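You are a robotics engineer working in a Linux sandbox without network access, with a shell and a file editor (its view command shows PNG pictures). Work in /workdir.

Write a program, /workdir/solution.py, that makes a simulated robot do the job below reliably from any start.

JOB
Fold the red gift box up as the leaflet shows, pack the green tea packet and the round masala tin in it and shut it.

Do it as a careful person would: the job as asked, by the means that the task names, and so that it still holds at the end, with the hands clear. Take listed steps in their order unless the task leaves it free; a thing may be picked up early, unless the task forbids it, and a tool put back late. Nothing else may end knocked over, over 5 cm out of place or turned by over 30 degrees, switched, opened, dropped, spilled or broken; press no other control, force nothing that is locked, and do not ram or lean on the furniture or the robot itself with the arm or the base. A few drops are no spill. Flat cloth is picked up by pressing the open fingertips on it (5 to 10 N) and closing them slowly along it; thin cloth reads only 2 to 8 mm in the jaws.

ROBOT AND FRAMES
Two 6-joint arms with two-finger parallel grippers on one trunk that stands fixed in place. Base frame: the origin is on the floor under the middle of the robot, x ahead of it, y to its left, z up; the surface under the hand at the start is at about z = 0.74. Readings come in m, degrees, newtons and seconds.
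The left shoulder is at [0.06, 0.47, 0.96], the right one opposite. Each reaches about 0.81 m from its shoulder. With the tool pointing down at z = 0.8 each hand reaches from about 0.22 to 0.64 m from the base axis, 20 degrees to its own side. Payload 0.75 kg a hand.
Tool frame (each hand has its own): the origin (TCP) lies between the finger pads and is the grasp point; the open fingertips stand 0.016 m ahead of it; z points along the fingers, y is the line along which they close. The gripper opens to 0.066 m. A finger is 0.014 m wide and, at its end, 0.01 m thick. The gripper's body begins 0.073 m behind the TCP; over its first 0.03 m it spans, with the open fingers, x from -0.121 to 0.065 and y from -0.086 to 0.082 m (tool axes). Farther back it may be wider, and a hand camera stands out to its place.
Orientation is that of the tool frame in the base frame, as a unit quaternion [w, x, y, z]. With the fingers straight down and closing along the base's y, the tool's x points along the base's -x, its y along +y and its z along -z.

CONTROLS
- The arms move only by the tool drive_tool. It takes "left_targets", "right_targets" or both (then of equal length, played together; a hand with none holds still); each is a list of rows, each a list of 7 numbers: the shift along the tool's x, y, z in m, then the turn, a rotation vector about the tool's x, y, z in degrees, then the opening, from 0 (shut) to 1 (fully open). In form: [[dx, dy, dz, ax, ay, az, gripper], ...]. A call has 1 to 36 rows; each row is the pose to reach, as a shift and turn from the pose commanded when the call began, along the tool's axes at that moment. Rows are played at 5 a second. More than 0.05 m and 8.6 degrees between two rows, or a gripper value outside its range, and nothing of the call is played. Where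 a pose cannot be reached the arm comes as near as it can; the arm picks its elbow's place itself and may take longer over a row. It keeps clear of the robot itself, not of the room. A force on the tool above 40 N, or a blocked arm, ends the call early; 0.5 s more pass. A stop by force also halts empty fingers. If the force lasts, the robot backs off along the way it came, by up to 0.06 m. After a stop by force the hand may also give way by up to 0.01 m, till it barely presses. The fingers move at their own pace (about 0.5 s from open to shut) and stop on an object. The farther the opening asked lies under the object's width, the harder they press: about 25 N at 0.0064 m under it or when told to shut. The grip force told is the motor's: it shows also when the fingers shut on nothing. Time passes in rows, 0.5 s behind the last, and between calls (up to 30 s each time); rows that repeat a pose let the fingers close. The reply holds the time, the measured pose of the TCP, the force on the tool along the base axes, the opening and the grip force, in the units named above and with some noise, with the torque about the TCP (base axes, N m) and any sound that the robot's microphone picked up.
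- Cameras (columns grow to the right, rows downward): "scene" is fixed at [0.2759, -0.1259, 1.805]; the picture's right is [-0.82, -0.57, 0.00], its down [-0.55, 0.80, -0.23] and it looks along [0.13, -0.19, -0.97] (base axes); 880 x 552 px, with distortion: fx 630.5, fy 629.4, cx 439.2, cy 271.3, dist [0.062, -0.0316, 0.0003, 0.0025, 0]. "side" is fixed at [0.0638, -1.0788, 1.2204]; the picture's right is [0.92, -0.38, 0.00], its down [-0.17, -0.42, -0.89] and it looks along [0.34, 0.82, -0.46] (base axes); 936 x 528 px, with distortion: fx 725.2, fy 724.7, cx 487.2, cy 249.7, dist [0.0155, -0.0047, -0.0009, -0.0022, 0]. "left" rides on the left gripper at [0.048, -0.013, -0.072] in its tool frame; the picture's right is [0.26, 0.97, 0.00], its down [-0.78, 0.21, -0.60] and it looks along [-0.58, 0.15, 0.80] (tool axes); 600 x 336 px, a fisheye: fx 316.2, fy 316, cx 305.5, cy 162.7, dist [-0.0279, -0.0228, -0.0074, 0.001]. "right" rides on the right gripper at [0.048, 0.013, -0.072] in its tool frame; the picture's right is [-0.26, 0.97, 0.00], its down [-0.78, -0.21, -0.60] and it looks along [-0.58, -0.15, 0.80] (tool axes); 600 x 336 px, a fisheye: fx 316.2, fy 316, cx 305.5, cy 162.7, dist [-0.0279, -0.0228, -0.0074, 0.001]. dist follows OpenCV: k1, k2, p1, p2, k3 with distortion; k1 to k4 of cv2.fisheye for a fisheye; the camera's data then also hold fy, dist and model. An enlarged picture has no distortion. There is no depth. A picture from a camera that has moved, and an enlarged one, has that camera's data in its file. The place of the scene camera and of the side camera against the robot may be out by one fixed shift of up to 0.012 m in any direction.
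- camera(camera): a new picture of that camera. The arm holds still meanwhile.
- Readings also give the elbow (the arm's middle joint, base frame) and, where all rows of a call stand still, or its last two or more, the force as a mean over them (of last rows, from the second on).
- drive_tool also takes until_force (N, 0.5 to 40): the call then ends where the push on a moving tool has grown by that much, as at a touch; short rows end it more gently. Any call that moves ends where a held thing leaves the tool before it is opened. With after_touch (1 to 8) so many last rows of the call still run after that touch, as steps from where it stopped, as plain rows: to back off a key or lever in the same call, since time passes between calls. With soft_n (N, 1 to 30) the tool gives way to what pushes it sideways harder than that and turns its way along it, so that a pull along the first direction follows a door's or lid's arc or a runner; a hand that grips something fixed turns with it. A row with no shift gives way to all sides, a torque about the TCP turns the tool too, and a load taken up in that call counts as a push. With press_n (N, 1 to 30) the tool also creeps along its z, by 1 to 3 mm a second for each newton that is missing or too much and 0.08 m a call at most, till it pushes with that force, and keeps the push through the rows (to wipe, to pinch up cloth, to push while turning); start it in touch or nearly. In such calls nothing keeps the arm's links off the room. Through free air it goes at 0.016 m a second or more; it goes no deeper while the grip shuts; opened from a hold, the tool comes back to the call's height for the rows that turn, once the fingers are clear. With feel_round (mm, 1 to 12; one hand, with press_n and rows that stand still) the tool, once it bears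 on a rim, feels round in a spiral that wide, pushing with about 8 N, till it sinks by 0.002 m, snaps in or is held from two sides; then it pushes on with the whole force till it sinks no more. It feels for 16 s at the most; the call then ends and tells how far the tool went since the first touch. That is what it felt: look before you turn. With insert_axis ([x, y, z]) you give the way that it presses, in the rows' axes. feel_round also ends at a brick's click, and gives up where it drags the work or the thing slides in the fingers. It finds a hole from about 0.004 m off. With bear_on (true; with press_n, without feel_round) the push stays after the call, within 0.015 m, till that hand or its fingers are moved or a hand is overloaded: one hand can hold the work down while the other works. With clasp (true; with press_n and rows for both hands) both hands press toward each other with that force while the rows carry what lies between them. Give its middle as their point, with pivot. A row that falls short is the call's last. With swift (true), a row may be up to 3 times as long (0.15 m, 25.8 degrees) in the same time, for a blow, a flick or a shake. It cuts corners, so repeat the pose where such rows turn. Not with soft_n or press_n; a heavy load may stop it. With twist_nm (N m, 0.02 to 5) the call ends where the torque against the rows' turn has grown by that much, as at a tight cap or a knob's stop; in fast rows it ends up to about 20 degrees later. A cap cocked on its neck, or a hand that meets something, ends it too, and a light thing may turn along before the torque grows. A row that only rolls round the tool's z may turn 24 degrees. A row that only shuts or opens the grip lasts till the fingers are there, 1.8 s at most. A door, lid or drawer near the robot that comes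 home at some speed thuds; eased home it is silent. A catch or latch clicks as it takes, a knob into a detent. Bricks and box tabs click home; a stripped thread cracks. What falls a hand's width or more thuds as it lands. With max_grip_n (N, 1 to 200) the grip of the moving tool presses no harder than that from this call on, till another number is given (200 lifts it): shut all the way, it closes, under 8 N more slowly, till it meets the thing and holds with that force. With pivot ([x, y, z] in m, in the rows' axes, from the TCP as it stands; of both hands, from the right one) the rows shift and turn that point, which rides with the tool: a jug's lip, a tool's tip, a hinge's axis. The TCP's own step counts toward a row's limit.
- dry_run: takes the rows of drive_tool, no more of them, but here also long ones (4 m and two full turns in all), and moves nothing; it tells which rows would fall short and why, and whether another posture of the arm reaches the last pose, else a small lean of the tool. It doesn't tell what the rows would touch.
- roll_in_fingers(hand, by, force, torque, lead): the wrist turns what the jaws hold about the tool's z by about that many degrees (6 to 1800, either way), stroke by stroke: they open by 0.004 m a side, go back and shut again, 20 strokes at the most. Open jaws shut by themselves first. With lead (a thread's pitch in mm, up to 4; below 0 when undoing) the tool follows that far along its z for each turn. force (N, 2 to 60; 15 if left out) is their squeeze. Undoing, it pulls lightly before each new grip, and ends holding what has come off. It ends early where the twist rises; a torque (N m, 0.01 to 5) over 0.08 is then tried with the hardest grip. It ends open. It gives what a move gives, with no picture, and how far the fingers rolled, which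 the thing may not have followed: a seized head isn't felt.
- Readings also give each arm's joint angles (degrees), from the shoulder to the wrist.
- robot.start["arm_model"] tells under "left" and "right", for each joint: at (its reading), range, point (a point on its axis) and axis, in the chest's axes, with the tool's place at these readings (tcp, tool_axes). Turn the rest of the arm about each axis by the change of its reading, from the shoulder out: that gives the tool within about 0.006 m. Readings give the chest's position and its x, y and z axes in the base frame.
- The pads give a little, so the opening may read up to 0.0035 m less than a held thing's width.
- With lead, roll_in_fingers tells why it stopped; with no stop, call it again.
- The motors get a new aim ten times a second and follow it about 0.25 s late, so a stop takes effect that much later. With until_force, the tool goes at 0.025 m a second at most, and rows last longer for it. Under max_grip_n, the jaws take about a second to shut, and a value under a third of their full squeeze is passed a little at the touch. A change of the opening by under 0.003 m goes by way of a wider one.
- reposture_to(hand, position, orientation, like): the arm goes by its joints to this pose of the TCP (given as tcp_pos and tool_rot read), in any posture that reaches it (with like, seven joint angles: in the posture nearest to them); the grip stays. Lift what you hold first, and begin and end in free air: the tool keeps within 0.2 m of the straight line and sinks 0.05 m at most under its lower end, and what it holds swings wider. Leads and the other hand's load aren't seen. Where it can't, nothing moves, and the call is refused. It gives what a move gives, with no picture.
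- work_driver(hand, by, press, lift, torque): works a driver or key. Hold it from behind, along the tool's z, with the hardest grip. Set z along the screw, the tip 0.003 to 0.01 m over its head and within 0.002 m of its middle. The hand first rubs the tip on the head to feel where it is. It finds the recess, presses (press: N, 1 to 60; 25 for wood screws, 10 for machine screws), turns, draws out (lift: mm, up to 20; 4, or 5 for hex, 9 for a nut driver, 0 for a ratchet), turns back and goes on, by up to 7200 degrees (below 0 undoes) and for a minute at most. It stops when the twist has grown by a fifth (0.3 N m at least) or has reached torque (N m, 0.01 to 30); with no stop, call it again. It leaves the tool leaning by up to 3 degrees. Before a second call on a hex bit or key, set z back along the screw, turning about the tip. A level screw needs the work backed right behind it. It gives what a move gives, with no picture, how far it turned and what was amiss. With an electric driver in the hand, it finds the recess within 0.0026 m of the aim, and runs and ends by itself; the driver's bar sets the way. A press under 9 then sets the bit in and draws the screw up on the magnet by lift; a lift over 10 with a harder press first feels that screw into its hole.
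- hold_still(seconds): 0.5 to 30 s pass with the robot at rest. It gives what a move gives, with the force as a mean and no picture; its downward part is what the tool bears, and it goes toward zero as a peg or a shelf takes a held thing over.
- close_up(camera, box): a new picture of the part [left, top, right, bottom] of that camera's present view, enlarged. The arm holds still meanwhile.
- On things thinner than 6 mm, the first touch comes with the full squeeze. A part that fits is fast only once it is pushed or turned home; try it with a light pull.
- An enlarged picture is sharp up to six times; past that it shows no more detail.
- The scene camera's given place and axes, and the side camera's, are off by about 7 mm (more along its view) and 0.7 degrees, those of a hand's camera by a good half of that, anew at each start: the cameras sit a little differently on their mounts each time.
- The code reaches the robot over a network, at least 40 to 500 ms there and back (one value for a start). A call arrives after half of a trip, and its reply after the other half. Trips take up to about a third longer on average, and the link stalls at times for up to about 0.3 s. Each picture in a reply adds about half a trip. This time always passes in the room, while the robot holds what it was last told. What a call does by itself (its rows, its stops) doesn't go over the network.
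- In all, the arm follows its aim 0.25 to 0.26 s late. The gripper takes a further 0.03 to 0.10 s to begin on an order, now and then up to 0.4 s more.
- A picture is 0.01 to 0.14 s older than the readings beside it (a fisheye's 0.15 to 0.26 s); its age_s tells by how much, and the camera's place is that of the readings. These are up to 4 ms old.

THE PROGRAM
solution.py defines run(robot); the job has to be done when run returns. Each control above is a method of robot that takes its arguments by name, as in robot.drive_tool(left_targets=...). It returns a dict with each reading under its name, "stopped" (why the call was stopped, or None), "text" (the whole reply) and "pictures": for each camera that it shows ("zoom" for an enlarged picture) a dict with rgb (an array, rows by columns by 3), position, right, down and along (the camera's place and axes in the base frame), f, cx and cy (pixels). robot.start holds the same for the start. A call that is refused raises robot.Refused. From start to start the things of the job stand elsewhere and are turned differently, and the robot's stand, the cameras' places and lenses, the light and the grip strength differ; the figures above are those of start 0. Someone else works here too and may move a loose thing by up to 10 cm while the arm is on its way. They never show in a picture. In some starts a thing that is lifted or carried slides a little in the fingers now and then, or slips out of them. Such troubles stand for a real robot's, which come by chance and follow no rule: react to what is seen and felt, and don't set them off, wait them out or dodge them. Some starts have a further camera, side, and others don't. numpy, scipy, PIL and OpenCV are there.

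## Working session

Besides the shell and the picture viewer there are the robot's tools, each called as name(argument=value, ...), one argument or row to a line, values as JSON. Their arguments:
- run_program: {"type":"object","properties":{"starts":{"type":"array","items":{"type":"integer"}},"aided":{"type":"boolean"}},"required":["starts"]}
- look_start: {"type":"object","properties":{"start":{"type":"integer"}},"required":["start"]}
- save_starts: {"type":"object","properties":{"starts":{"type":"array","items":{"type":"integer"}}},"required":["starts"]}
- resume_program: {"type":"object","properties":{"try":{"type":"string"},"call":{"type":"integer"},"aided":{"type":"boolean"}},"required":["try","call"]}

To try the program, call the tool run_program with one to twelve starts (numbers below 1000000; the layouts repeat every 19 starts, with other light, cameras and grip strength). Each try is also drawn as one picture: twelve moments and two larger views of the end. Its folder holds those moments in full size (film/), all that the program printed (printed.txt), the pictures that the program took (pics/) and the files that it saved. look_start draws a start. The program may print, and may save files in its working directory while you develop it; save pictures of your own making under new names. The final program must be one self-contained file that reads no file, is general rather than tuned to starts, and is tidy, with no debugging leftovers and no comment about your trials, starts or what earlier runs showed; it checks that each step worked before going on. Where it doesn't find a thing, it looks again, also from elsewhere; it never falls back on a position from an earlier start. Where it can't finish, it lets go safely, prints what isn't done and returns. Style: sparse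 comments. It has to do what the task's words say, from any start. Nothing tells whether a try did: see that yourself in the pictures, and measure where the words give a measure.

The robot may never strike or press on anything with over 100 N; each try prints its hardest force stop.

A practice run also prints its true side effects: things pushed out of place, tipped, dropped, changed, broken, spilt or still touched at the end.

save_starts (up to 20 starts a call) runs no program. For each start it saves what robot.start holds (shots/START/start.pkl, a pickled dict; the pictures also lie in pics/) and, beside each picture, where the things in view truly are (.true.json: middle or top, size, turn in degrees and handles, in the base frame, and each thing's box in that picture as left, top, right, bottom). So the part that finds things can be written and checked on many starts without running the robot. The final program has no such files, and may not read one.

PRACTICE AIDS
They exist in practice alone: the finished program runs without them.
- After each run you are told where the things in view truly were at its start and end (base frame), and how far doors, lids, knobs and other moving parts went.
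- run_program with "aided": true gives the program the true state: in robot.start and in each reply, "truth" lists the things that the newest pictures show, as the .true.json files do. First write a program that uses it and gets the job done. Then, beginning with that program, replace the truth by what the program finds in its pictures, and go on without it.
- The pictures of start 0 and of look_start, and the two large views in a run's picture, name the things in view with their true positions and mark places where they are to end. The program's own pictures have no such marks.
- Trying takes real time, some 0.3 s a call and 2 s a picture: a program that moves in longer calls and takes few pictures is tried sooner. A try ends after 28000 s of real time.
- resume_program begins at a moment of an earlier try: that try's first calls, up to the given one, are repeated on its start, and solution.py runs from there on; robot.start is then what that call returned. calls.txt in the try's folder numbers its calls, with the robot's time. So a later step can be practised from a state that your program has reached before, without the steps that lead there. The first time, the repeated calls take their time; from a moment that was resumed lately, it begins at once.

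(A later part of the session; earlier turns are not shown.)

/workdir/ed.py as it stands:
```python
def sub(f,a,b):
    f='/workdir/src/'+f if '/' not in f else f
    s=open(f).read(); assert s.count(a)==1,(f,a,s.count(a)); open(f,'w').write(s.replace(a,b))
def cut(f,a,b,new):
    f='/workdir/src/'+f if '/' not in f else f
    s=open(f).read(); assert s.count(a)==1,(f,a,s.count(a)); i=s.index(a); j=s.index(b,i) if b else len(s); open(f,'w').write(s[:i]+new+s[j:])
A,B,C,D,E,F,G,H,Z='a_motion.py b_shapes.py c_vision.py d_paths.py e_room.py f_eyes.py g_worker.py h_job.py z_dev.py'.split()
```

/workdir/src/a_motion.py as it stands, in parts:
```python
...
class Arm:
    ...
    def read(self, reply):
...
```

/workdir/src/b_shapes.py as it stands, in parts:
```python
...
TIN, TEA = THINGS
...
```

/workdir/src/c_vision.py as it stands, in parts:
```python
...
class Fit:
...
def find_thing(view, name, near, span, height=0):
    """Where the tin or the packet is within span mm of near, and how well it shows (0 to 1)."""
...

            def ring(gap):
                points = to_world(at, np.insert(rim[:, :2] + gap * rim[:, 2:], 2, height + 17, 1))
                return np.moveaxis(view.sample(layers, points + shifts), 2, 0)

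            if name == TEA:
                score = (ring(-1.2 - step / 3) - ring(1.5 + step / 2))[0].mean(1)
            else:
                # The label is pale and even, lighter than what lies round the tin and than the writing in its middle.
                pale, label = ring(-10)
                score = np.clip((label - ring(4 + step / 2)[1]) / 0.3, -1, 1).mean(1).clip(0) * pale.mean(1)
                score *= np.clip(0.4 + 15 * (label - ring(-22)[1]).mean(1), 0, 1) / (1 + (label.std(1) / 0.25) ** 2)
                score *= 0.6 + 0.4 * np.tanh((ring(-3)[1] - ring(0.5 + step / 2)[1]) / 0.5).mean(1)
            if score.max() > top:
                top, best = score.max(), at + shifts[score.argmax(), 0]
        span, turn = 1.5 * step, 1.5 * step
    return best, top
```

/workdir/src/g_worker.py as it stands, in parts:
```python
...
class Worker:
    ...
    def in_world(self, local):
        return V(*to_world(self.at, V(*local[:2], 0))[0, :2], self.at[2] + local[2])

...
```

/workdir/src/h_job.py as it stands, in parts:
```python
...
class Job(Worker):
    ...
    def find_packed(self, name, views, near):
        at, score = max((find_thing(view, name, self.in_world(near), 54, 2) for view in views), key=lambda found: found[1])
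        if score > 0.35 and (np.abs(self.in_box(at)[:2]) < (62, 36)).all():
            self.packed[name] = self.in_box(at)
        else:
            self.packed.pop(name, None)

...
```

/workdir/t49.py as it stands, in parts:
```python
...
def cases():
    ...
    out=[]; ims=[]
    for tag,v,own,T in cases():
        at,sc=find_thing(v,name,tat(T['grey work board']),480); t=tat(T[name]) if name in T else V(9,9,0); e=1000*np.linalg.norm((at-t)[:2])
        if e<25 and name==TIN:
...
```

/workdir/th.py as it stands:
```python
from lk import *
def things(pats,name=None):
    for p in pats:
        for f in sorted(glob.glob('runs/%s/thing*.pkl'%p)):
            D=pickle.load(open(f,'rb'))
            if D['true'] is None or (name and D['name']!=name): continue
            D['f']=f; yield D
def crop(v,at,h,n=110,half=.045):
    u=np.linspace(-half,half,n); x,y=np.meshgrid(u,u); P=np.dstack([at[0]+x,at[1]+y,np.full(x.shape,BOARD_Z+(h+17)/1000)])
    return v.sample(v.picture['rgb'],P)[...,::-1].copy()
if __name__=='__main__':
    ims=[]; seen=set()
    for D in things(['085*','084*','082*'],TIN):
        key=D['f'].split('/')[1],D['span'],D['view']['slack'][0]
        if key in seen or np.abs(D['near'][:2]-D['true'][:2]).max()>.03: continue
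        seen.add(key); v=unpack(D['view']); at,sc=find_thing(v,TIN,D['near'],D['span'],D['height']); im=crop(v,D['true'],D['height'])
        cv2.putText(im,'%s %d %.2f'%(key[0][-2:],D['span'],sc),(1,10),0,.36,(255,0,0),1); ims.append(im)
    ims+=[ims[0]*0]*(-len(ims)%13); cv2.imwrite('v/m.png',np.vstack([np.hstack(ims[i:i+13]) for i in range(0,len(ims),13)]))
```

View /workdir/v/m.png

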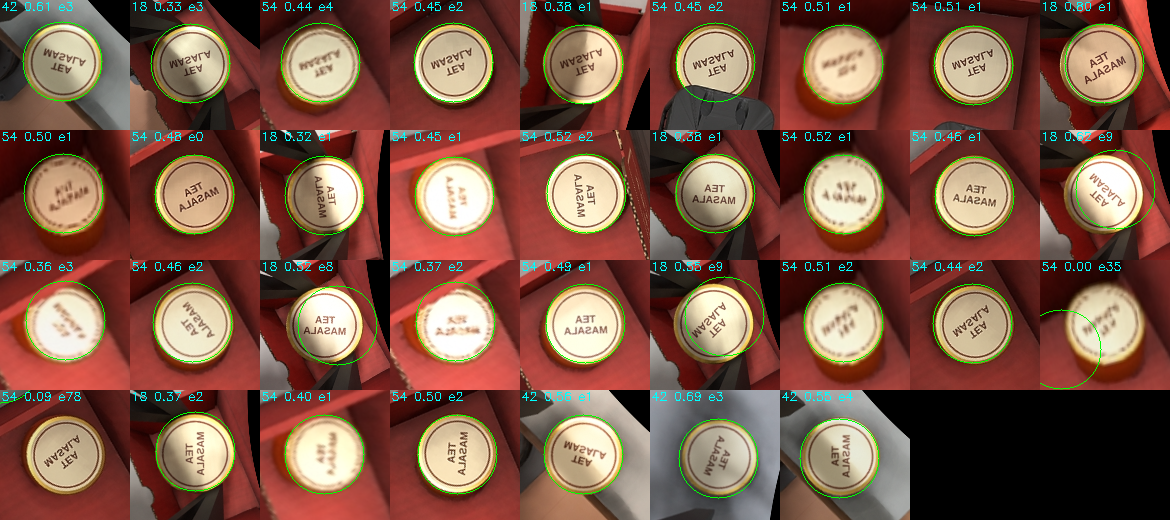

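```bash
cd /workdir; python3 - <<'E'
from ed import *
sub(C,"The label is pale and even, lighter","The label is pale, lighter")
sub(C," / (1 + (label.std(1) / 0.25) ** 2)","")
sub(C,"0.4 + 15 * (label - ring(-22)[1]).mean(1)","0.3 + 20 * (label - ring(-22)[1]).mean(1)")
sub(H,'''near):
        at, score = max((find_thing(view, name, self.in_world(near), 54, 2)''','''near):
        for view in views:
            view.free[:] = 1
        at, score = max((find_thing(view, name, self.in_world(near), 54, 2)''')
s=open('t49.py').read()
s=s.replace("        row=[]\n","        row=[]\n        if D['span']==54: v.free[:]=1\n")
s=s.replace("    for tag,v,own,T in cases():\n","    for kk,(tag,v,own,T) in enumerate(cases()):\n        if len(sys.argv)>3 and kk%int(sys.argv[3]): continue\n")
open('t49.py','w').write(s)
E
export OMP_NUM_THREADS=1; (python3 t49.py tin dumps; python3 t49.py tea dumps) & time python3 t49.py tin whole 3; wait
```

```text
(18, False, np.True_) 9 old [0.75 0.84 0.9  0.95 0.97] e [0.09 0.37 0.99 2.4  2.44] NEW [0.05 0.71 1.   1.   1.  ] e [ 0.38  0.69  1.03  8.11 30.  ]
(24, True, np.False_) 44 old [0.09 0.1  0.15 0.23 0.29] e [114.09 752.06 795.89 863.47 865.53] NEW [0.01 0.02 0.07 0.3  0.41] e [134.1  714.52 810.27 842.41 867.23]
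(24, True, np.True_) 43 old [0.38 0.38 0.73 0.99 0.99] e [0.37 0.82 1.37 2.84 3.61] NEW [0.78 0.95 0.97 0.98 0.98] e [0.31 0.61 1.29 3.42 5.08]
(42, False, np.True_) 14 old [0.78 0.79 0.86 0.99 1.  ] e [0.44 0.49 2.33 3.79 3.94] NEW [0.9  0.91 0.94 0.96 0.97] e [0.35 0.87 2.15 3.43 3.66]
(54, False, np.True_) 19 old [0.27 0.29 0.48 0.54 0.57] e [4.19 5.66 7.13 8.52 9.21] NEW [0.93 0.97 0.98 0.99 0.99] e [0.14 0.55 0.77 1.61 3.23]
(54, True, np.True_) 19 old [0.5  0.61 0.66 0.86 0.94] e [0.3  0.58 1.06 2.68 3.87] NEW [0.92 1.   1.   1.   1.  ] e [0.2  0.53 0.92 1.3  1.59]
(18, False, np.True_) 9 old [0.43 0.46 0.57 0.69 0.71] e [ 0.48  0.79  1.69  5.72 15.04] NEW [0.43 0.46 0.57 0.69 0.71] e [ 0.48  0.79  1.69  5.72 15.04]
(24, True, np.False_) 3 old [0.02 0.02 0.02 0.1  0.12] e [ 78.53 134.36 357.66 436.03 455.62] NEW [0.02 0.02 0.02 0.1  0.12] e [ 78.53 134.36 357.66 436.03 455.62]
(24, True, np.True_) 23 old [0.53 0.98 1.   1.   1.  ] e [0.25 0.55 1.38 3.74 7.5 ] NEW [0.53 0.98 1.   1.   1.  ] e [0.25 0.55 1.38 3.74 7.5 ]
(42, False, np.True_) 12 old [0.56 0.63 0.7  0.8  0.85] e [0.33 0.85 1.91 3.63 3.93] NEW [0.56 0.63 0.7  0.8  0.85] e [0.33 0.85 1.91 3.63 3.93]
(54, False, np.True_) 9 old [0.39 0.44 0.47 0.54 0.77] e [ 0.28  0.59  1.35  6.23 17.08] NEW [0.39 0.44 0.47 0.54 0.77] e [ 0.28  0.59  1.35  6.23 17.08]
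(54, True, np.True_) 9 old [0.48 0.48 0.7  0.81 0.95] e [0.14 0.48 1.06 5.37 7.06] NEW [0.48 0.48 0.7  0.81 0.95] e [0.14 0.48 1.06 5.37 7.06]
s0:0.88/0.45 s3:0.91/0.54 s6:0.58/0.41 s9:0.91/0.51 s12:0.89/0.41 s15:0.86/0.39 s18:0.85/0.45 s21:0.94/0.46 s24:0.94/0.44 s27:0.89/0.56 s30:0.84/0.47 s33:0.88/0.58 s36:0.85/0.39 s51:0.91/0.51 s101:0.94/0.37 s104:0.89/0.45 s107:0.86/0.45 s110:0.91/0.50 s113:0.86/0.41 s116:0.90/0.48 s119:0.90/0.44 s122:0.88/0.42 s125:0.87/0.42 s128:0.73/0.43 s131:0.93/0.44 s134:0.84/0.46 r19:0.89/0.39 r22:0.88/0.38 r26:0.90/0.37 r32:0.90/0.56 r38:0.93/0.37 r43:0.87/0.51 r48:0.86/0.40 r52:0.88/0.50
real	3m18.095s
user	2m46.675s
sys	0m26.166s
```

```bash
cd /workdir; cat src/e_room.py
```

```text
class NoRoom(Trouble):
    pass


class Room:
    """What stands round the robot: the board, the leaflet behind it, the loose things, and the robot's own trunk."""

    def __init__(self, arms):
        self.arms, self.board, self.things = arms, None, {}

    def thing_points(self, without=None):
        points = [to_world(at, np.insert(np.vstack([rim_points(THINGS[name], 25)[:, :2], THINGS[name][::3]] if name == TEA else THINGS[name][::3]), 2, 17, 1))
                  for name, at in self.things.items() if name != without]
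        return np.vstack([V(9, 9, 9), *points])

    def off_board(self, points):
        """By how many mm the farthest of the points lies beyond the board's edge."""
        return (np.abs(to_local(self.board, points.reshape(-1, 3))[:, :2]) - (420, 210)).max(-1).reshape(points.shape[:-1]).max(-1)

    def open_air(self, points, spare=0):
        """Distance in mm from the trunk (less spare), the shoulders and the leaflet."""
        x, y, z = np.moveaxis(points * 1000, -1, 0)
        gap = np.minimum(np.max([x - 172, np.abs(y) - 655, np.abs(z - 813) - 33], 0) - spare, np.maximum(np.hypot(x - 60, np.abs(y) - 470) - 105, np.abs(z - 950) - 130))
        if self.board is not None:
            across = to_local(self.board, points.reshape(-1, 3))[:, 1].reshape(x.shape)
            gap = np.minimum(gap, 222 + 0.5 * (z - 746) - across)
        return np.minimum(gap, 600 - y).min(-1)

    def clearance(self, arm, q, blocks, points):
        """For postures q: the least gap in mm from hand and forearm to the room and to points, and the hand's corners."""
        p, R, joints, _ = arm.links(q)
        hand = p[..., None, :] + corners(blocks) @ np.swapaxes(R, -1, -2) / 1000
        gap = np.minimum(self.open_air(hand), gap_to(blocks, (points - p[..., None, :]) @ R * 1000).min(-1))
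        wrist = joints[..., 4, :] - arm.shoulder
        return np.minimum(np.minimum(gap, forearm_gap(joints, points)), 1000 * np.hypot(wrist[..., 0], wrist[..., 1]) - 175), hand

    def margin(self, hand, path, stations, tall=None, points=None, continuous=False):
        """For each station and each bend of the wrist, how many degrees the path keeps from the arm's limits."""
        arm, keys = self.arms[hand], key_poses(path)
        P, R = to_world(stations, np.array([k[0] for k in keys])), place(stations)[1][..., None, :, :] @ np.array([k[1] for k in keys])
        blocks, low, result = gripper(max(k[2] for k in keys)), [k[0][2] < 7 for k in keys], []
        turns = np.array([k[1].ravel() for k in keys])
        swing = min(1.2 + 1.2 * np.arccos(np.clip(((turns @ turns.T).min() - 1) / 2, -1, 1)), 4.4)
        for flip in (False, True):
            q, room = arm.ik(P, R, flip)
            room = np.degrees(np.minimum(room, 0.7 * (np.abs(q[..., 4]) - 0.15)).min(-1))
            room[np.ptp(q, axis=-2).max(-1) > swing] = -9
            if continuous:
                room[(np.abs(np.diff(q, axis=-3)).max((-1, -2, -3)) > 1)] = -9
            ok = room > 0
            if ok.any():
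                gap, outline = self.clearance(arm, q[ok], blocks, self.thing_points() if points is None else points)
                gap = np.minimum(gap, self.open_air(outline, 14))
                if tall is not None:
                    gap = np.minimum(gap, forearm_gap(arm.links(q[ok])[2], to_world(stations[ok], tall)[:, None]))
                if any(low) and points is None:
                    gap[:, 0] = np.minimum(gap[:, 0], 4 - self.off_board(outline[:, low, :16].reshape(len(gap), -1, 3)))
                room[ok] = np.minimum(room[ok], (gap.min(-1) - 8) / 1.5)
            result.append(room)
        return np.stack(result, -1)

    def standing(self, stations, angles, overhang):
        """By how many mm the box at these stations keeps clear; its base may jut out over the board's edge by overhang."""
        points = dots(angles)
        outer = points[ConvexHull(points + 0.01 * np.sin(np.arange(points.size)).reshape(-1, 3)).vertices]
        gap = np.minimum(self.open_air(to_world(stations, outer)), overhang - self.off_board(to_world(stations, V((86, 56, 0), (-86, 56, 0), (86, -56, 0), (-86, -56, 0)))))
        ok = gap > 0
        near = cKDTree(points[points[:, 2] < 30, :2]).query(to_local(stations[ok], self.thing_points())[..., :2], distance_upper_bound=60)[0]
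        gap[ok] = np.minimum(gap[ok], near.min(-1) - 20)
        return gap

    def route(self, hand, goal, blocks, points):
        """Postures that lead from the arm's aim to goal, clear of points. The wrist flips only between two of them."""
        arm = self.arms[hand]
        ends = [arm.aim, goal]
        nodes = list(ends)
        for q in ends:
            p, R = arm.fk(q)
            outward = unit((arm.shoulder - p) * (1, 1, 0)) + 0.6 * X
            for shift in (0.05 * Z, 0.12 * Z, 0.22 * Z, -0.1 * R[:, 2], 0.06 * Z + 0.12 * outward, 0.18 * Z + 0.12 * outward):
                nodes += [n for n, room in [arm.ik(p + shift, R, q[4] < 0)] if room > 0.02]
        for x, y, z, tilt in ((0.3, 0.42, 1.0, 0), (0.34, 0.33, 1.1, 40), (0.36, 0.45, 1.05, 40), (0.36, 0.15, 1.12, 45)):
            p = V(x, y * np.sign(arm.shoulder[1]), z)
            R = rot(np.cross(p - arm.shoulder, Z), tilt) @ DOWN
            nodes += [n for n, room in (arm.ik(p, R, flip) for flip in (False, True)) if room > 0.02]

        def gaps(q):
            gap, outline = self.clearance(arm, q, blocks, points)
            return np.minimum(gap, (outline[..., 2].min(-1) - BOARD_Z) * 1000)

        allowed, tips = gaps(np.array(ends)) - 3, arm.fk(np.array(ends))[0]

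        def lack(a, b):
            q = np.linspace(a, b, int(length(a, b) / 0.06) + 3)
            if a[4] * b[4] < 0:
                return np.max(45 - gaps(q))
            away = np.linalg.norm(arm.fk(q)[0][:, None] - tips, axis=-1)
            return np.max(np.minimum((allowed + 250 * away).min(1), 22) - gaps(q))

        def length(a, b):
            return np.abs((a - b) * (2, 2, 2, 1, 1, 1)).max()

        def search(nodes):
            queue, reached = [(0, 0, True, [0])], set()
            while queue:
                cost, worst, checked, trail = heapq.heappop(queue)
                if trail[-1] in reached:
                    continue
                if not checked:
                    short = max(lack(nodes[trail[-2]], nodes[trail[-1]]), 0)
                    heapq.heappush(queue, (cost + 0.7 * short, max(worst, short), True, trail))
                elif trail[-1] == 1:
                    return worst, [nodes[i] for i in trail]
                else:
                    reached.add(trail[-1])
                    for i in set(range(len(nodes))) - reached:
                        heapq.heappush(queue, (cost + 0.1 + length(nodes[trail[-1]], nodes[i]), worst, False, trail + [i]))

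        worst, way = search(nodes)
        if worst > 8:
            for q in ends:
                p, R = arm.fk(q)
                near, room = arm.ik(p + np.random.default_rng(0).uniform((-0.18, -0.18, 0), (0.18, 0.18, 0.2), (120, 3)), R, q[4] < 0)
                nodes += list(near[(room > 0.02) & (gaps(near) > 25)][:12])
            worst, way = search(nodes)
        if worst > 20:
            raise Trouble("the %s hand has no free way" % hand)
        return way


def forearm_gap(joints, points):
    a, d = joints[..., 2:3, :], joints[..., 4:5, :] - joints[..., 2:3, :]
    t = np.clip(((points - a) * d).sum(-1) / (d * d).sum(-1), 0, 1)
    return 1000 * np.linalg.norm(points - a - t[..., None] * d, axis=-1).min(-1) - 30


def turn_between(a, b):
    return (b - a + 180) % 360 - 180


def distance(a, b):
    """Between places of the box, in mm, with a degree counted as 2.5 mm."""
    return np.hypot(1000 * np.linalg.norm((a - b)[..., :2], axis=-1), 2.5 * turn_between(a[..., 2], b[..., 2]))


STATIONS = np.stack(np.meshgrid(np.arange(0.24, 0.6, 0.015), np.arange(-0.5, 0.25, 0.02), np.arange(-180, 180, 7.5)), -1).reshape(-1, 3)


def tall_points(angles):
    points = dots(angles)
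    return points[points[:, 2] > 150][::2] if points[:, 2].max() > 160 else None


def team_margin(room, team, stations, angles):
    """A team is a list of (hand, paths); each hand must be able to follow one of its paths."""
    worst, tall = np.full(len(stations), 99.0), tall_points(angles)
    for hand, paths in team:
        ok = worst > 0
        if ok.any():
            worst[ok] = np.minimum(worst[ok], np.max([room.margin(hand, path, stations[ok], tall).max(-1) for path in paths], 0))
    return worst


def find_slide(room, start, goal, angles):
    """A hand, its hold, the bend of its wrist and a row of stations that take the box to goal; or None."""
    t = np.linspace(0, 1, 17)[:, None]
    turn = turn_between(start[2], goal[2])
    along, across = place(room.board)[1].T[:2]
    bends = ((0, 0), (0, -0.02), (0, -0.04), (0, 0.04), (0.07, 0), (-0.07, 0), (0.07, -0.05), (0.07, 0.04), (0, -0.08))
    ways = np.array([start + np.r_[goal[:2] - start[:2], total] * t + np.minimum(2 * np.sin(np.pi * t), 1) * (a * along + b * across)
                     for total in (turn, turn - 360 * np.sign(turn)) if abs(total) < 250 for a, b in bends])
    clear = room.standing(ways.reshape(-1, 3), angles, 25).reshape(ways.shape[:-1])
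    ways, found = ways[(clear > min(clear[0, 0] - 3, 0)).all(-1)], []
    for hand in HANDS if len(ways) else ():
        for k, path in enumerate(handle_paths(angles, to_local(ways[0, 8], room.arms[hand].shoulder)[0])):
            margins = room.margin(hand, path["hold"][-1:], ways, tall_points(angles), continuous=True).min(1)
            if margins.max() > 1.5:
                margins = np.minimum(margins, room.margin(hand, path["enter"][:1], ways[:, [0, -1]]).min(1) + 1.5)
            for way, flip in np.argwhere(margins > 1.5):
                merit = min(margins[way, flip], 12) - 0.3 * k - 2 * flip - 20 * (hand == "left") - 0.03 * distance(ways[way, 1:], ways[way, :-1]).sum()
                found.append((merit, hand, path, flip, ways[way]))
    return max(found, key=lambda f: f[0])[1:] if found else None


def open_stations(room, at, angles, overhang):
    """Without a handle the box can be slid but not turned."""
    stations = STATIONS if has_handle(angles) else STATIONS[STATIONS[:, 2] == 0] + at * Z
    return stations[room.standing(stations, angles, overhang) > 0]


def good_stations(room, at, angles, teams, near):
    """Stations that suit one of the teams, the best first, as (cost, station, team). Staying put is cheapest."""
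    stations = np.vstack([at, open_stations(room, at, angles, -3)])
    cost = 70 + 0.15 * distance(stations, at) + (0 if near is None else 0.8 * distance(stations, V(*near)))
    cost[0] -= 70 if room.standing(at[None], angles, 12)[0] > -15 else -200
    found = []
    for chunk in np.array_split(np.argsort(cost), len(cost) // 400 + 1):
        if len(found) > 30 and cost[chunk[0]] > min(f[0] for f in found):
            break
        margins = np.array([team_margin(room, team, stations[chunk], angles) for team in teams])
        found += [(cost[i] + 14 * max(9 - m.max(), 0), stations[i], np.minimum(m, 9).argmax()) for i, m in zip(chunk, margins.T) if m.max() > 1.5]
    spread = []
    for entry in sorted(found, key=lambda f: f[0]):
        if len(spread) < 14 and all(distance(entry[1], other[1]) > 18 + 3 * len(spread) for other in spread):
            spread.append(entry)
    return spread


def plan_station(room, at, angles, teams, near=None):
    """A team's index and the next slide toward a good station for it; no slide if the box may stay."""
    goals = good_stations(room, at, angles, teams, near)
    if not goals:
        raise NoRoom("there is no place on the board where the hands reach the box")

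    def direct(goals):
        for _, station, team in goals:
            slide = None if distance(station, at) < 1 else find_slide(room, at, station, angles)
            if slide or distance(station, at) < 1:
                return team, slide
        return None

    def by_a_stop():
        stops = open_stations(room, at, angles, 5)
        legs = np.c_[distance(stops, at), distance(stops, goals[0][1])]
        for stop in stops[np.argsort(legs.sum(1) + 0.3 * legs.max(1))[:2000:50]]:
            slide = find_slide(room, at, stop, angles)
            if slide and any(find_slide(room, stop, goal[1], angles) for goal in goals[:2]):
                return goals[0][2], slide
        return None

    best = sum(goal[0] < goals[0][0] + 90 for goal in goals)
    plan = direct(goals[:best]) or by_a_stop() or direct(goals[best:])
    if not plan:
        raise NoRoom("the box can't be slid to a place where the hands reach it")
    return plan
```

```bash
cd /workdir; python3 - <<'E'
from ed import *
sub(C,"    return best, top\n","    return best, top ** (1 if name == TEA else 2)\n")
E
export OMP_NUM_THREADS=1; (timeout 560 python3 t49.py tea whole 2 > tea.txt 2>&1 &) ; cat src/d_paths.py
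```

```text
# Waypoints are (place in mm, orientation, opening in mm, push in N) in the box's frame. s = 1 is its right side.

def raised(point, mm):
    return (point[0] + mm * Z, *point[1:3], 0)


def backed(point, mm):
    return (point[0] - mm * point[1][:, 2], *point[1:3], 0)


def opened(point, *openings):
    return [(*point[:2], g, point[3]) for g in openings]


def pushed(point, *pushes):
    return [(*point[:3], n) for n in pushes]


class Flap:
    """A flat flap to raise: one fingertip pins the card behind its crease, the other hooks its edge, and the tool leans."""

    def __init__(self, hinge, out, length, tool_x, lean=48):
        self.hinge, self.out, self.length, self.lean = V(*hinge, 2), out, length, lean
        self.axis, self.R = np.cross(out, Z), aimed(-Z, tool_x)

    def pose(self, inset, lean, width, push=0, up=0, grip=None):
        S = rot(self.axis, lean)
        return (self.hinge - self.out * (inset + 10) + S @ self.out * (width / 2 + 10) + up * Z, S @ self.R, width if grip is None else grip, push)

    def path(self):
        return [self.pose(5, 0, 66, up=45)] + [self.pose(5, lean, 66 - lean / 3) for lean in np.linspace(0, self.lean + 1, 5)] + [self.pose(12, self.lean, 54)]


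END = {"front": -1, "back": 1}
LIFTED = 26


def ear_flaps(wall, s):
    return [Flap((s * 83.3, END[wall] * 79), s * X, 52, sign * END[wall] * Y) for sign in (-1, 1)]


def inner_flap(s):
    return Flap((s * 148.7, 0), s * X, 56.6, Y, 38)


def on_ear(wall, s, angle, ear, opening=0, push=0, skew=30, sign=1):
    t = V(0, END[wall] * cosd(angle), sind(angle))
    e = cosd(ear) * s * X + sind(ear) * END[wall] * np.cross(X, t)
    return (V(s * 83.3, END[wall] * 56, 1) + 33 * t + 29 * e, aimed(-cosd(skew) * e - sind(skew) * t, -sign * t), opening, push)


def ear_grip(wall, s, ear, skew=30, sign=1):
    """Pinches a lifted ear of a wall that lies flat."""
    held = on_ear(wall, s, 0, 56, 0, 0, skew, sign)
    R, across = held[1], V(-s * sind(56), 0, cosd(56))
    p = V(s * (83.3 + 40 * cosd(ear)), END[wall] * (89 + skew / 5), 1 + 40 * sind(ear)) + 10 * R[:, 2]
    entry = (p + 5 * across, R, 28, 0)
    shut = [(p + off * across, R, g, 0) for off, g in ((2, 20), (1, 12), (1, 0), (2, 0), (3, 0))]
    return {"enter": [backed(entry, 42), entry],
            "hold": shut + pushed(held, 2, 2) + opened(held, 6, 6, 0, 0, 0),
            "leave": opened(held, 0, 14, 28) + [entry, backed(entry, 42)]}


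def ear_grips(wall, s, ear):
    return [ear_grip(wall, s, ear, skew, sign) for skew in (0, 30, -20) for sign in (1, -1)]


def end_wall_path(wall, s, angle, ear):
    """By its ear the wall is bent well past upright, since it springs back."""
    turns = V(0, 15, 30, 60, 80, 95, 115, 134, 142, 146)
    ears = V(56, 52, 45, 25, 5, -5, -12, -20, -26, -28)
    entry, free = on_ear(wall, s, angle, ear, 30), on_ear(wall, s, 86, 0)
    grip = ear_grip(wall, s, ear) if angle < 20 else {"enter": [backed(entry, 42), entry], "hold": opened(entry, 20, 10, 0, 0, 0)}
    return {"enter": grip["enter"],
            "shut": grip["hold"],
            "bend": [on_ear(wall, s, a, e, 0, 1 if a < 140 else 4) for a, e in zip(turns, ears) if a > angle + 5],
            "ease": [on_ear(wall, s, a, e) for a, e in ((134, -20), (115, -12), (95, -5))] + [free],
            "leave": opened(free, 20, 36, 36) + [backed(opened(free, 36)[0], 50)]}


def back_ear_path(s, start=-4):
    """Shut fingers sweep the ear inward, leaning so that the hand keeps off both the lid and the side."""
    t = V(0, cosd(84), sind(84))

    def behind(ear, tilt, bearing, height, r=42):
        R = aimed(-V(s * sind(tilt) * cosd(bearing), -sind(tilt) * sind(bearing), cosd(tilt)), -Z)
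        tips = V((-7, -10, 0), (-7, 10, 0), (7, -10, 0), (7, 10, 0)) @ R.T
        e, n = cosd(ear) * s * X + sind(ear) * np.cross(X, t), sind(ear) * s * X - cosd(ear) * np.cross(X, t)
        return (V(s * 83.3, 56, 1) + r * e + height * t + n * (1 - (tips @ n).min()), R, 0, 0)

    sweep = ((0, 55, 6, 17, 40), (20, 54, 8, 17, 40), (38, 52, 10, 18, 40), (55, 48, 12, 18, 40), (72, 43, 15, 19, 40),
             (90, 42, 19, 19, 40), (115, 45, 22, 18, 41), (137, 49, 22, 16, 43), (144, 50, 22, 15, 44), (152, 51, 22, 15, 45))
    ease = [behind(*w) for w in ((120, 45, 22, 14), (100, 41, 20, 12), (85, 40, 17, 11), (60, 42, 10, 11))]
    start = np.clip(start - 7, -24, -18)
    return {"enter": [backed(behind(start, 55, 5, 20), 45), behind(start, 55, 5, 16)],
            "bend": [behind(*w) for w in sweep],
            "ease": ease,
            "leave": [backed(ease[-1], 85)]}


def front_ear_path(s, start=-4):
    def pinch(ear, wall=85, opening=0):
        t = V(0, -cosd(wall), sind(wall))
        e = cosd(ear) * s * X + sind(ear) * np.cross(t, X)
        return (V(s * 83.3, -56, 1) + 38 * e + 30 * t, aimed(-t, e), opening, 0)

    entry = pinch(start, 86, 30)
    return {"enter": [backed(entry, 42), entry],
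            "shut": opened(entry, 15, 0, 0, 0),
            "bend": [pinch(a) for a in np.linspace(start, 152, 11)[1:]],
            "ease": [pinch(130), pinch(110), pinch(95, 86), pinch(88, 88), pinch(88, 88)],
            "leave": opened(pinch(88, 88), 8, 16, 24, 24) + [backed(pinch(88, 88, 24), 42)]}


def by_side(s, x, z, lean=0, opening=0, push=0, y=-12):
    w = V(-s * sind(lean), 0, -cosd(lean))
    return (V(s * x, y, z), aimed(w, Y), opening, push * w)


def by_corner(s, x, z, lean=35, inward=0, down=0):
    """The inner corner of the shut fingertips is at x, z."""
    return (*by_side(s, x + 10 * cosd(lean), z - 10 * sind(lean), lean)[:3], V(-s * inward, 0, -down))


def side_edge(outer, bend):
    return V(86, 1) + sum(r * V(cosd(a), sind(a)) for r, a in ((57.9, outer), (4.8, outer + 0.2 * bend), (56.6, outer + bend)))


def raise_side_path(s, outer=0, bend=22):
    """Shut fingers push the side's free edge up."""
    def under(outer, bend, off=1):
        a, (x, z) = max(outer + bend, 65), side_edge(outer, bend)
        depth = min(14, (z - 11) / sind(a))
        return by_corner(s, x - depth * cosd(a) + off, z - depth * sind(a), 25)

    arc = [under(outer + 3, bend + 8)] + [under(a, bend + 12) for a in np.linspace(outer, 70, 7)[1:]]
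    return {"enter": [raised(under(outer, bend, 18), 50), under(outer, bend, 12)],
            "raise": [under(outer, bend)] + arc,
            "leave": [under(55, bend + 6), by_corner(s, 195, 90, 25)]}


def break_rim_path(s, outer=28, bend=24):
    """The fingers pinch the inner wall as deep as the rim, so that only the crease beyond the rim can bend."""
    skew, y = (18, -24) if s > 0 else (0, -10)

    def pinch(outer, a, opening=0, short=1.5):
        x, z = V(86, 1) + 57.9 * V(cosd(outer), sind(outer)) + (short + 7 * sind(skew)) * V(cosd(a), sind(a))
        return (V(s * x, y, z), aimed(Y * sind(skew) - V(s * cosd(a), 0, sind(a)) * cosd(skew), -s * Y), opening, 0)

    entry, loose, rest = pinch(outer, max(outer + bend, 50), 30, 8), pinch(38, 50, 7), pinch(48, 112)
    return {"enter": [backed(entry, 66), entry, (*loose[:2], 14, 0), loose],
            "bend": opened(loose, 0, 0, 0, 0) + [pinch(*w) for w in ((30, 75), (23, 100), (19, 119))],
            "raise": [pinch(*w) for w in ((40, 120), (60, 121), (72, 122), (82, 122))],
            "leave": [pinch(64, 116), rest] + opened(rest, 8, 16, 28, 28) + [backed(*opened(rest, 28), 72)]}


def prop_path(s, offset=20):
    """Shut fingers nudge the lid from behind, since the back wall stands straighter when it has come from inside."""
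    behind, upright = (by_side(s, 116, 126, 32, y=y) for y in (78 + offset, 59))
    return {"enter": [backed(behind, 45), behind], "push": [upright] * 3 + [behind], "leave": [backed(behind, 60)]}


def roll_side_path(s, outer=48, bend=68):
    """One finger rolls the inner wall over while the other backs the outer wall; then both squeeze."""
    def inner(x, z, lean, opening=66):
        return by_side(s, x + opening / 2 * cosd(lean), z - opening / 2 * sind(lean), lean, opening)

    def between(x, z, lean, outer=88.5):
        return inner(x, z, lean, (outer - x) / cosd(lean))

    over = ((62, 66, 28, 102), (58, 65, 28, 93), (52, 63, 28), (48, 50, 14), (50, 35, 0), (53, 22, 0, 88), (58, 14, 0, 88), (64, 12, 0, 87), (68, 12, 0, 87))
    x = max(side_edge(outer, bend)[0], 50 + 58 * cosd(outer)) + 24
    return {"enter": [inner(x, 125, 28)],
            "roll": [inner(x + 2, 84, 28), inner(x - 6, 70, 28), inner(102, 68, 28), inner(82, 69, 28), inner(62, 67, 28)] + [between(*w) for w in over],
            "squeeze": [by_side(s, 83.6 - max(g - 7, 0) / 2, 12, 0, g) for g in (14, 10, 6, 0, 0, 0, 0, 0)],
            "leave": opened(by_side(s, 83.6, 12), 12, 24, 24) + [by_side(s, 83.6, 82, 0, 24)]}


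def press_side_path(s):
    top = by_side(s, 83.6, 60, y=-5)
    return {"enter": [raised(top, 24), raised(top, 6)],
            "press": pushed(top, 0, 0, 6, 6, 12, 12, 18, 18, 24, 24, 24),
            "leave": [*pushed(top, 12, 0), raised(top, 30)]}


def pin_path(s, tilt=40, bearing=0, sign=1):
    """Open fingertips press the flat side wall on the board."""
    back = V(s * cosd(bearing), -sind(bearing), 0)
    point = (V(s * 116, bearing / 3, 2 + 7 * sind(tilt)), aimed(-back * sind(tilt) - Z * cosd(tilt), sign * back), 66, 0)
    return {"enter": [raised(backed(point, 40), 20), raised(point, 8)],
            "hold": pushed(point, 0, 0, 7, 14, 14),
            "leave": [point, raised(point, 15), raised(backed(point, 50), 30)]}


def clamp_path(s, tilt=50, sign=1):
    """The fingers pinch the front wall from the side and press it on the board."""
    point = (V(s * 30, -57, 42.5), aimed(V(-s * sind(tilt), 0, -cosd(tilt)), sign * s * X), 30, 0)
    return {"enter": [raised(point, 45), point],
            "hold": opened(point, 15, 0, 0, 0, 0) + [(*point[:2], 0, n) for n in (5, 10, 10)],
            "leave": opened(point, 0, 15, 30, 30) + [raised(point, 45)]}


def holds(s, angles):
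    """Ways for a hand to hold the box from side s."""
    if angles.get(("outer", s), 0) < 10:
        return [pin_path(s), pin_path(s, 25, 30, -1)]
    return [clamp_path(s, *lean) for lean in (((50, 1), (0, -1)) if angles.get(("wing", s), 0) > 30 else ((55, 1), (36, -1), (45, -1)))]


def lifted_ears(angles):
    return [(wall, s) for wall in END for s in (1, -1) if angles.get(wall, 0) < 20 and angles.get((wall + " ear", s), 0) > LIFTED]


def has_handle(angles):
    return angles.get("front", 0) > 50 or bool(lifted_ears(angles))


def handle_paths(angles, back):
    """Holds to slide the box by: its front wall, a lifted ear, or else the flat card, with the tool leaning back."""
    if angles.get("front", 0) > 50:
        S = rot(X, 90 - angles["front"])
        points = [(V(s * 28, -56, 1) + S @ V(0, 0, 37), S @ aimed(V(-s * sind(tilt), 0, -cosd(tilt)), sign * X), 30, 0)
                  for tilt in (0, 28) for s in (1, -1) for sign in (1, -1)]
        points = [p for p in points if all(gap_to(gripper(30)[4:], (dots(angles) - p[0] - up * Z) @ p[1]).min() > 3 for up in (0, 25, 50))]
        return [{"enter": [raised(p, 50), p], "hold": opened(p, 15, 0, 0, 0, 0), "leave": opened(p, 0, 15, 30, 30) + [raised(p, 50)]} for p in points]
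    if has_handle(angles):
        return [path for wall, s in lifted_ears(angles) for path in ear_grips(wall, s, angles[wall + " ear", s])]
    back = unit(back * (1, 1, 0))
    points = [(V(x, y, 2 + 7 * sind(lean)), aimed(-back * sind(lean) - Z * cosd(lean), back), 0, 0)
              for lean in (20, 38) for x, y in ((0, 20), (115, 0), (-115, 0), (0, 170), (175, 0), (-175, 0))]
    return [{"enter": [raised(p, 45), raised(p, 7)], "hold": pushed(p, 0, 6, 12, 12), "leave": [*pushed(p, 5, 0), raised(p, 40)]} for p in points]


def lid_offset(angles, height):
    """How far the open lid lies behind the back crease at this height."""
    back = angles["back"]
    return 58 * cosd(back) + (height - 58) * cosd(back + angles.get("lid", 0))


def wing_path(s, offset=0):
    z = V(-s * sind(60), 0, -cosd(60))

    def sweep(wing, brace=None):
        y = 56 + offset
        c = V(s * (81.2 + 38 * cosd(wing)), y - 38 * sind(wing), 112) + V(s * sind(wing), cosd(wing), 0) * (1 + 5 * abs(cosd(wing)))
        opening = 50 if brace is None else y + brace - c[1] - 5
        return (c + (5 + opening / 2) * Y, aimed(z, -Z), opening, 0)

    return {"enter": [backed(sweep(-20), 40), sweep(-20)],
            "bend": [sweep(w) for w in range(0, 111, 11)] + [sweep(122, 10), sweep(135, 4), sweep(146, 1), sweep(158, 1), sweep(158, 1)],
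            "ease": [sweep(135, 4), sweep(110), sweep(90), sweep(75)],
            "leave": [backed(sweep(75), 50)]}


def upright(angle):
    return V(0, cosd(angle), sind(angle))


def tuck_crease(back, lid):
    return V(0, 56, 1) + 58 * upright(back) + 109 * upright(back + lid)


def tuck_path(sign, back=90, lid=0, start=0):
    def pinch(tuck, opening=0, push=0):
        t = upright(back + lid + tuck)
        return (tuck_crease(back, lid) + 30 * t, aimed(-t, sign * X), opening, -push * upright(back + lid))

    rest = pinch(48, 26)
    return {"enter": [backed(pinch(start, 30), 45), pinch(start, 30)],
            "shut": opened(pinch(start), 15, 0, 0, 0) + [pinch(start, 0, 4)],
            "bend": [pinch(a, 0, 4) for a in np.linspace(start, 88, 10)[1:]],
            "ease": [pinch(a, 0, 2) for a in (78, 68, 58, 48)],
            "leave": opened(rest, 8, 20, 26) + [backed(rest, 45)]}


def shut_path(sign, back=90, lid=0, tuck=47):
    """One finger lies on the lid and the other keeps the tuck bent, till the tuck is inside the front wall."""
    def fold(tuck, r, gap):
        a = back + lid
        c, m = tuck_crease(back, lid), upright(a + 90)
        finger = c + r * upright(a + tuck) + upright(a + tuck - 90)
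        opening = (finger - c) @ m + 1 + gap
        return (finger - m * opening / 2, aimed(-upright(a), sign * X), opening, 0)

    def carry(turn, lean, opening, r):
        a = max(90 + turn, back + lid)
        c = tuck_crease(back, a - back) - r * upright(a) + upright(a - 90)
        return (c + upright(a - lean + 90) * opening / 2, aimed(-upright(a - lean), sign * X), opening, 0)

    down = ((0, 0, 31, 10), (10, 7, 31, 14), (20, 14, 31, 18), (26, 15, 27.5, 21), (32, 16, 24, 24), (38, 17, 24, 25), (48, 19, 24, 26), (58, 21, 24, 27), (70, 23, 24, 28))
    flat = ((72, 38, 28, 27), (74, 56, 42, 26), (76, 76, 62, 25), (83, 83, 62, 25), (90, 90, 62, 25))
    end = carry(*flat[-1])
    return {"enter": [backed(fold(tuck, 40, 12), 35), backed(fold(tuck, 40, 12), 5)],
            "fold": [fold(a, r, gap) for a, r, gap in ((60, 37, 12), (75, 34, 12), (90, 32, 12), (100, 31, 10)) if a > tuck],
            "carry": [carry(*w) for w in down],
            "press": [carry(*w) for w in flat] + pushed(end, 5, 5),
            "leave": [end, raised(end, 60)]}


def pick_path(name, turn, lean):
    """In the thing's frame. The tool's x points along turn and its body leans the other way."""
    ahead = V(cosd(turn), sind(turn), 0)
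    point = (ahead * (-16 if name == TEA else 0) + (3 + 7 * sind(lean)) * Z, aimed(ahead * sind(lean) - Z * cosd(lean), ahead), 66, 0)
    return {"enter": [raised(point, 60), raised(point, 20), point], "leave": [raised(point, 20), raised(point, 80)]}


def rake_path(extent, length, lean):
    """In a frame whose x points away from the arm: the fingers go down beyond a thing and draw it nearer."""
    R = aimed(X * sind(lean) - Z * cosd(lean), X)
    start, end, free = ((V(extent + x, 0, 4 + 7 * sind(lean)), R, 24, 0) for x in (28, 12 - length, 26 - length))
    return {"enter": [raised(start, 50), start], "pull": [end], "leave": [free, raised(free, 50)]}


LEAN = {TIN: 20, TEA: 12}


def berth(name, s):
    """Where a thing is set down in the box when the tin goes to side s: its middle and yaw."""
    return V(-23 * s, 4, 90) if name == TEA else V(14 * s, 16, 0)


def pack_path(name, middle):
    lean, opening = LEAN[name], 59 if name == TEA else 63
    point = (V(middle[0], middle[1] - 16 * (name == TEA), 6 + 7 * sind(lean)), aimed(Y * sind(lean) - Z * cosd(lean), Y), opening, 0)
    return {"enter": [raised(point, 85), raised(point, 20), point], "leave": [raised(point, 20), raised(point, 85)]}


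def nudge_path(s, x, y):
    """Shut fingers push the tin from x to side s of the box."""
    R = aimed(Y * sind(LEAN[TIN]) - Z * cosd(LEAN[TIN]), Y)
    start, end, free = ((V(s * (u - 38), y, 10), R, 0, 0) for u in (s * x - 9, 42, 34))
    return {"enter": [raised(start, 75), start], "push": [end, end], "leave": [free, raised(free, 75)]}


def key_poses(path):
    """A thinned list of a path's waypoints that still bounds it."""
    legs = list(path.values()) if isinstance(path, dict) else [path]
    keys = legs[0][:1]
    for point, last in ((point, point is leg[-1]) for leg in legs for point in leg):
        apart, turned = (6, 2) if last else (28, 9)
        if all(np.linalg.norm(point[0] - k[0]) > apart or np.trace(point[1] @ k[1].T) < 1 + 2 * cosd(turned) for k in keys):
            keys.append(point)
    return keys
```

```bash
cd /workdir; cat tea.txt; cat sm.py; cat src/z_dev.py | sed -n 60,147p; cat t42.py t44.py
```

```text
import sys,re,glob
for d in sorted(glob.glob('runs/'+sys.argv[1]+'*')):
    L=open(d+'/log.txt').read().split('\n'); out=[]; lo=int(sys.argv[2]) if len(sys.argv)>2 else 0; k=0
    for l in L:
        w=l.split()
        if not w: continue
        if w[0]=='STEP':
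            if int(w[1])!=k and int(w[1])>=lo: out.append('[%s]'%w[1])
            k=int(w[1])
        elif k<lo: continue
        elif w[0]=='slide': out.append('S')
        elif w[0]=='slid':
            v=[float(x) for x in re.findall(r'-?\d+\.?\d*',l)]
            if max(map(abs,v))>5: out.append('off%.0f,%.0f,%.0f'%tuple(v))
        elif w[0] in('look','glance'):
            if ' e ' not in l:
                if 'NOHOLD' in l: out.append('NOHOLD'+w[1])
                elif w[0]=='look': out.append('L')
                continue
            m=l.split('|')[0].split(' e ')[1].split(); e=[float(x) for x in m[:3]]
            big=[x for x in m[3:] if x!='FIXED' and abs(int(re.search(r'[+-]\d+$',x).group()))>7 and x[0] not in 'ri']
            if 'FIXED' in l or 'NOHOLD' in l: out.append('%s%s!(%s%s%s)'%(w[0][0].upper(),w[1],'NOHOLD ' if 'NOHOLD' in l else '','e%.0f,%.0f,%.0f '%tuple(e) if max(abs(e[0]),abs(e[1]),abs(e[2])*2)>2.4 else '',' '.join(big) or ' '.join(x for x in m[3:] if x!='FIXED')))
            elif w[0]=='look': out.append('L')
        elif w[0] in('STOP','REFUSED'): out.append(w[0]+w[1])
        elif w[0]=='TROUBLE': out.append('<%s %s>'%(w[1],' '.join(l.split('[')[0].split()[2:])[:45]))
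        elif w[0]=='TEXT': out.append('"%s"'%' '.join(w[1:])[:30])
        elif w[0]=='calib': out.append('cal'+w[2])
        elif w[0]=='thing' and 'score' in w and float(w[w.index('score')+1])<0.46: out.append('t%s:%s'%(w[1],w[w.index('score')+1]))
        elif w[0] in('END','HALT') or 'Error' in w[0]: out.append(l[:150])
    print(d[9:],' '.join(out))
        note(' calib',hand,len(s.eyes.sightings),s.calibrated,np.degrees(s.arm[hand].offset).round(1),(s.eyes.fix[hand][:3]*1000).round(1))
    def views(s,*a,**k):
        s.since=s.robot.n+2; v=super().views(*a,**k); R=s.robot
        dump('look%04d'%R.n,dict(mode=s.mode,views=[pack_view(x) for x in v],at=s.at,angles=dict(s.angles),unsure=s.unsure,true=s.true() if s.frame else None,tangles=R.angles(),fresh=list(R.angles(s.since)),step=s.index)); return v
    def look(s,*a,**k):
        s.mode='look'
        try: return super().look(*a,**k)
        finally: s.mode=None
    def glance(s,*a):
        s.mode='glance'
        try: return super().glance(*a)
        finally: s.mode=None
    def believe(s,fit):
        R=s.robot
        if s.mode and s.frame:
            t=s.true(); e=np.r_[to_local(t,place(fit.at)[0])[0,:2],turn_between(t[2],fit.at[2])]; fresh=R.angles(s.since)
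            bad={k:fit.angles.get(k,0)-a for k,a in fresh.items() if abs(fit.angles.get(k,0)-a)>3}
            fix=AID and (np.hypot(*e[:2])>3.5 or abs(e[2])>1.5 or any(abs(x)>7 for k,x in bad.items() if k[0] not in('rim','inner')) or any(abs(bad.get(('rim',u),0)+bad.get(('inner',u),0))>9 for u in(1,-1)))
            note('  ',s.mode,R.n,'t%.0f'%R.clock,s.count,'e',*e.round(1),*['%s%+.0f'%(short(k),x) for k,x in bad.items()],'FIXED' if fix else '',('| '+R.told()) if s.mode=='look' else '')
            if fix:
                if np.hypot(*e[:2])>3.5 or abs(e[2])>1.5: fit.at=V(*t[:2],fit.at[2]-e[2])
                fit.angles.update({k:a for k,a in fresh.items() if k in fit.angles or abs(a)>3})
        elif s.mode: note('  ',s.mode,R.n,'t%.0f'%R.clock,s.count,fit.at,*['%s%.0f'%(short(k),a) for k,a in fit.angles.items() if abs(a)>1.5 and s.mode=='look'])
        super().believe(fit)
    def slide(s,h,path,flip,way):
        note('  slide',s.robot.n,h,path['hold'][-1][0].round(),flip,way[0],way[-1]); super().slide(h,path,flip,way)
        note('  slid off by',np.round((s.at-way[-1])*(1000,1000,1),1))
    def parts(s): return dict(job=s,body=s.body,eyes=s.eyes,room=s.room,**s.arm)
    def save(s):
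        skip=('robot','body','eyes','room','arm','arms','reply','scene')
        dump('state%04d'%s.robot.n,dict({k:{a:b for a,b in o.__dict__.items() if a not in skip} for k,o in s.parts().items()},n=s.robot.n,T=s.robot.T))
    def achieve(s,step,*args,**k):
        s.index=[i for i,x in enumerate(s.steps()) if x[1]==step and tuple(x[2:])==args][0]
        if s.index>STOP_AFTER: raise Halt
        def logged(*a):
            if s.robot.clock>MAXT: raise Halt
            s.save(); note('STEP',s.index,step.__name__,*a,'call',s.robot.n,'t%.0f'%s.robot.clock)
            try: return step(*a)
            except (Trouble,s.robot.Refused) as e:
                note('  TROUBLE',s.robot.n,e,[f.name for f in traceback.extract_tb(e.__traceback__)][1:6]); s.fails+=1
                if s.fails>MAXFAIL: raise Halt
                raise
        return super().achieve(logged,*args)
def dev_run(robot,states=None,shift=0):
    global DEV
    robot=Spy(robot)
    if 'pictures' in robot.start and len(robot.start['pictures'])>2: dump('start',robot.start); DEV=d=Dev(robot)
    else:
        f=states if isinstance(states,str) else min(states,key=lambda f:np.abs(pickle.load(open('/workdir/runs/'+f+'.pkl','rb'))['right']['told'][0]-Arm(robot.start,'right').told[0]).sum())
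        S=pickle.load(open('/workdir/runs/'+f+'.pkl','rb')); now=robot.start; robot.start=pickle.load(open('/workdir/runs/'+f.split('/')[0]+'/start.pkl','rb')); dump('start',robot.start)
        DEV=d=Dev(robot)
        for k,o in d.parts().items(): o.__dict__.update(S[k])
        d.index+=shift; d.fails=0; robot.n=S['n']; robot.T=S['T']; robot.upd(now); d.body.take(now); note('RESUMED',f)
    try: d.work(d.index)
    except Halt: note('HALT')
    except Exception: note(traceback.format_exc())
    note('END',robot.n,'t%.0f'%robot.clock,robot.told())
def warm(robot):
    """Fresh start with the calibration of an earlier run of the same start."""
    global DEV
    import glob
    robot=Spy(robot); dump('start',robot.start)
    f=[f for f in sorted(glob.glob('/workdir/calib/*.pkl')) if np.abs(np.array(pickle.load(open(f,'rb'))['key'])-robot.start['pictures']['scene']['position']).max()<1e-4][0]
    S=pickle.load(open(f,'rb')); DEV=d=Dev(robot); note('WARM',f)
    d.eyes.__dict__.update(S['eyes']); d.room.board=S['room']['board']; d.calibrated=S['job']['calibrated']; d.frame=S['job'].get('frame')
    for h,arm in d.arm.items(): arm.offset=S[h]['offset']; arm.sync(); d.body.repose(h,arm.aim)
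    d.park('left'); d.park('right'); d.find_blank()
    return d
def graft(robot,run,calib,index,prep=None):
    """Goes on from a moment of an old try, with the angles taken from the truth."""
    global DEV
    robot=Spy(robot); now=robot.start; robot.start=pickle.load(open('/workdir/runs/'+run+'/start.pkl','rb')); dump('start',robot.start)
    S=pickle.load(open('/workdir/calib/%d.pkl'%calib,'rb')); DEV=d=Dev(robot); note('GRAFT')
    d.eyes.__dict__.update(S['eyes']); d.room.board=S['room']['board']; d.calibrated=S['job']['calibrated']; d.frame=S['job'].get('frame')
    d.body.take(now)
    try:
        for h,arm in d.arm.items(): arm.offset=S[h]['offset']; arm.sync(); arm.grip=arm.width
        for h,arm in d.arm.items():
            p,R=arm.pose(); d.body.move(step=.01,**{h:[(p+.07*Z,R)]})
        for h,arm in d.arm.items(): d.body.repose(h,arm.aim)
        for c in ('scene','left','right'): robot.camera(camera=c)
        d.at=d.true(); d.angles=robot.angles(); note(d.at,robot.told())
        d.park('left'); d.park('right')
        for name in THINGS: d.find_thing(name)
        d.look(); d.work(index)
    except Halt: note('HALT')
    except Exception: note(traceback.format_exc())
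    note('END',robot.n,'t%.0f'%robot.clock,robot.told())
import sys; sys.argv=['x']
from mock import *
def restore(run,n):
    S=pickle.load(open('runs/%s/state%04d.pkl'%(run,n),'rb')); r=Fake(1); r.start=pickle.load(open('runs/%s/start.pkl'%run,'rb'))
    j=Mock(r)
    for k,o in dict(job=j,body=j.body,eyes=j.eyes,room=j.room,**j.arm).items(): o.__dict__.update(S[k])
    return j
def segd(a,b,c,d):
    return 1000*cdist(np.linspace(a,b,20),np.linspace(c,d,20)).min()
if __name__=='__main__':
  for s,n,res in ((38,602,'F'),(41,523,'F'),(47,528,'F'),(56,526,'F'),(56,553,'F'),(46,592,'F'),(40,635,'ok'),(43,571,'ok'),(54,607,'ok'),(46,663,'ok'),(47,603,'ok'),(56,640,'ok')):
    j=restore('085_start%d'%s,n); L,Rr=j.arm['left'],j.arm['right']
    pl,Rl,Jl,_=L.links(L.aim); tilt=np.degrees(np.arccos(-Rl[2,2]))
    path=break_rim_path(1,30,22); m=j.room.margin('right',path,j.at[None],tall_points(j.angles))[0]
    out=[]
    for flip in (0,1):
        if m[flip]<-1: continue
        p,R,_,_=j.world(path['raise'][-1:])[0]; q=Rr.ik(p,R,flip)[0]; p,R,J,_=Rr.links(q)
        bl=gripper(2); pts=pl+np.r_[corners(bl),bl.mean(1)]@Rl.T/1000
        out.append('flip%d m%.1f grip %.0f wr-wr %.0f hand-hand %.0f fore-hand %.0f hand-fore %.0f fore-fore %.0f'%(flip,m[flip],gap_to(bl,(pts-p)@R*1000).min(),1000*np.linalg.norm(J[4]-Jl[4]),segd(p-.09*R[:,2],J[4],pl-.09*Rl[:,2],Jl[4]),segd(J[2],J[4],pl-.09*Rl[:,2],Jl[4]),segd(p-.09*R[:,2],J[4],Jl[2],Jl[4]),segd(J[2],J[4],Jl[2],Jl[4])))
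    print(s,res,j.at.round(3),'tilt %.0f x.Z %.2f'%(tilt,Rl[2,0]),list(j.holding),np.degrees(L.aim).round(),*out)
from t42 import *
St,m=pickle.load(open('t43.pkl','rb'))
m['L']=np.max([m[56,1],m[36,-1],m[45,-1]],0)
def show(keys):
    t=np.min([m[k].max(-1) for k in keys],0); print(keys,(t>3).sum(),(t>6).sum())
    for yaw in np.unique(St[t>5,2]):
        ok=(t>5)&(St[:,2]==yaw); i=np.flatnonzero(ok)[t[ok].argmax()]; print('   yaw',yaw,ok.sum(),'x %.2f-%.2f y %.2f..%.2f'%(St[ok,0].min(),St[ok,0].max(),St[ok,1].min(),St[ok,1].max()),'best',St[i,:2],round(t[i],1),[int(m[k][i].argmax()) for k in keys],[m[v][i].max().round() for v in ((56,1),(36,-1),(45,-1))])
show(['raise','break','L']); show(['break','L']); show(['roll','prop','L']); show(['raise','break','roll','prop','L'])
```

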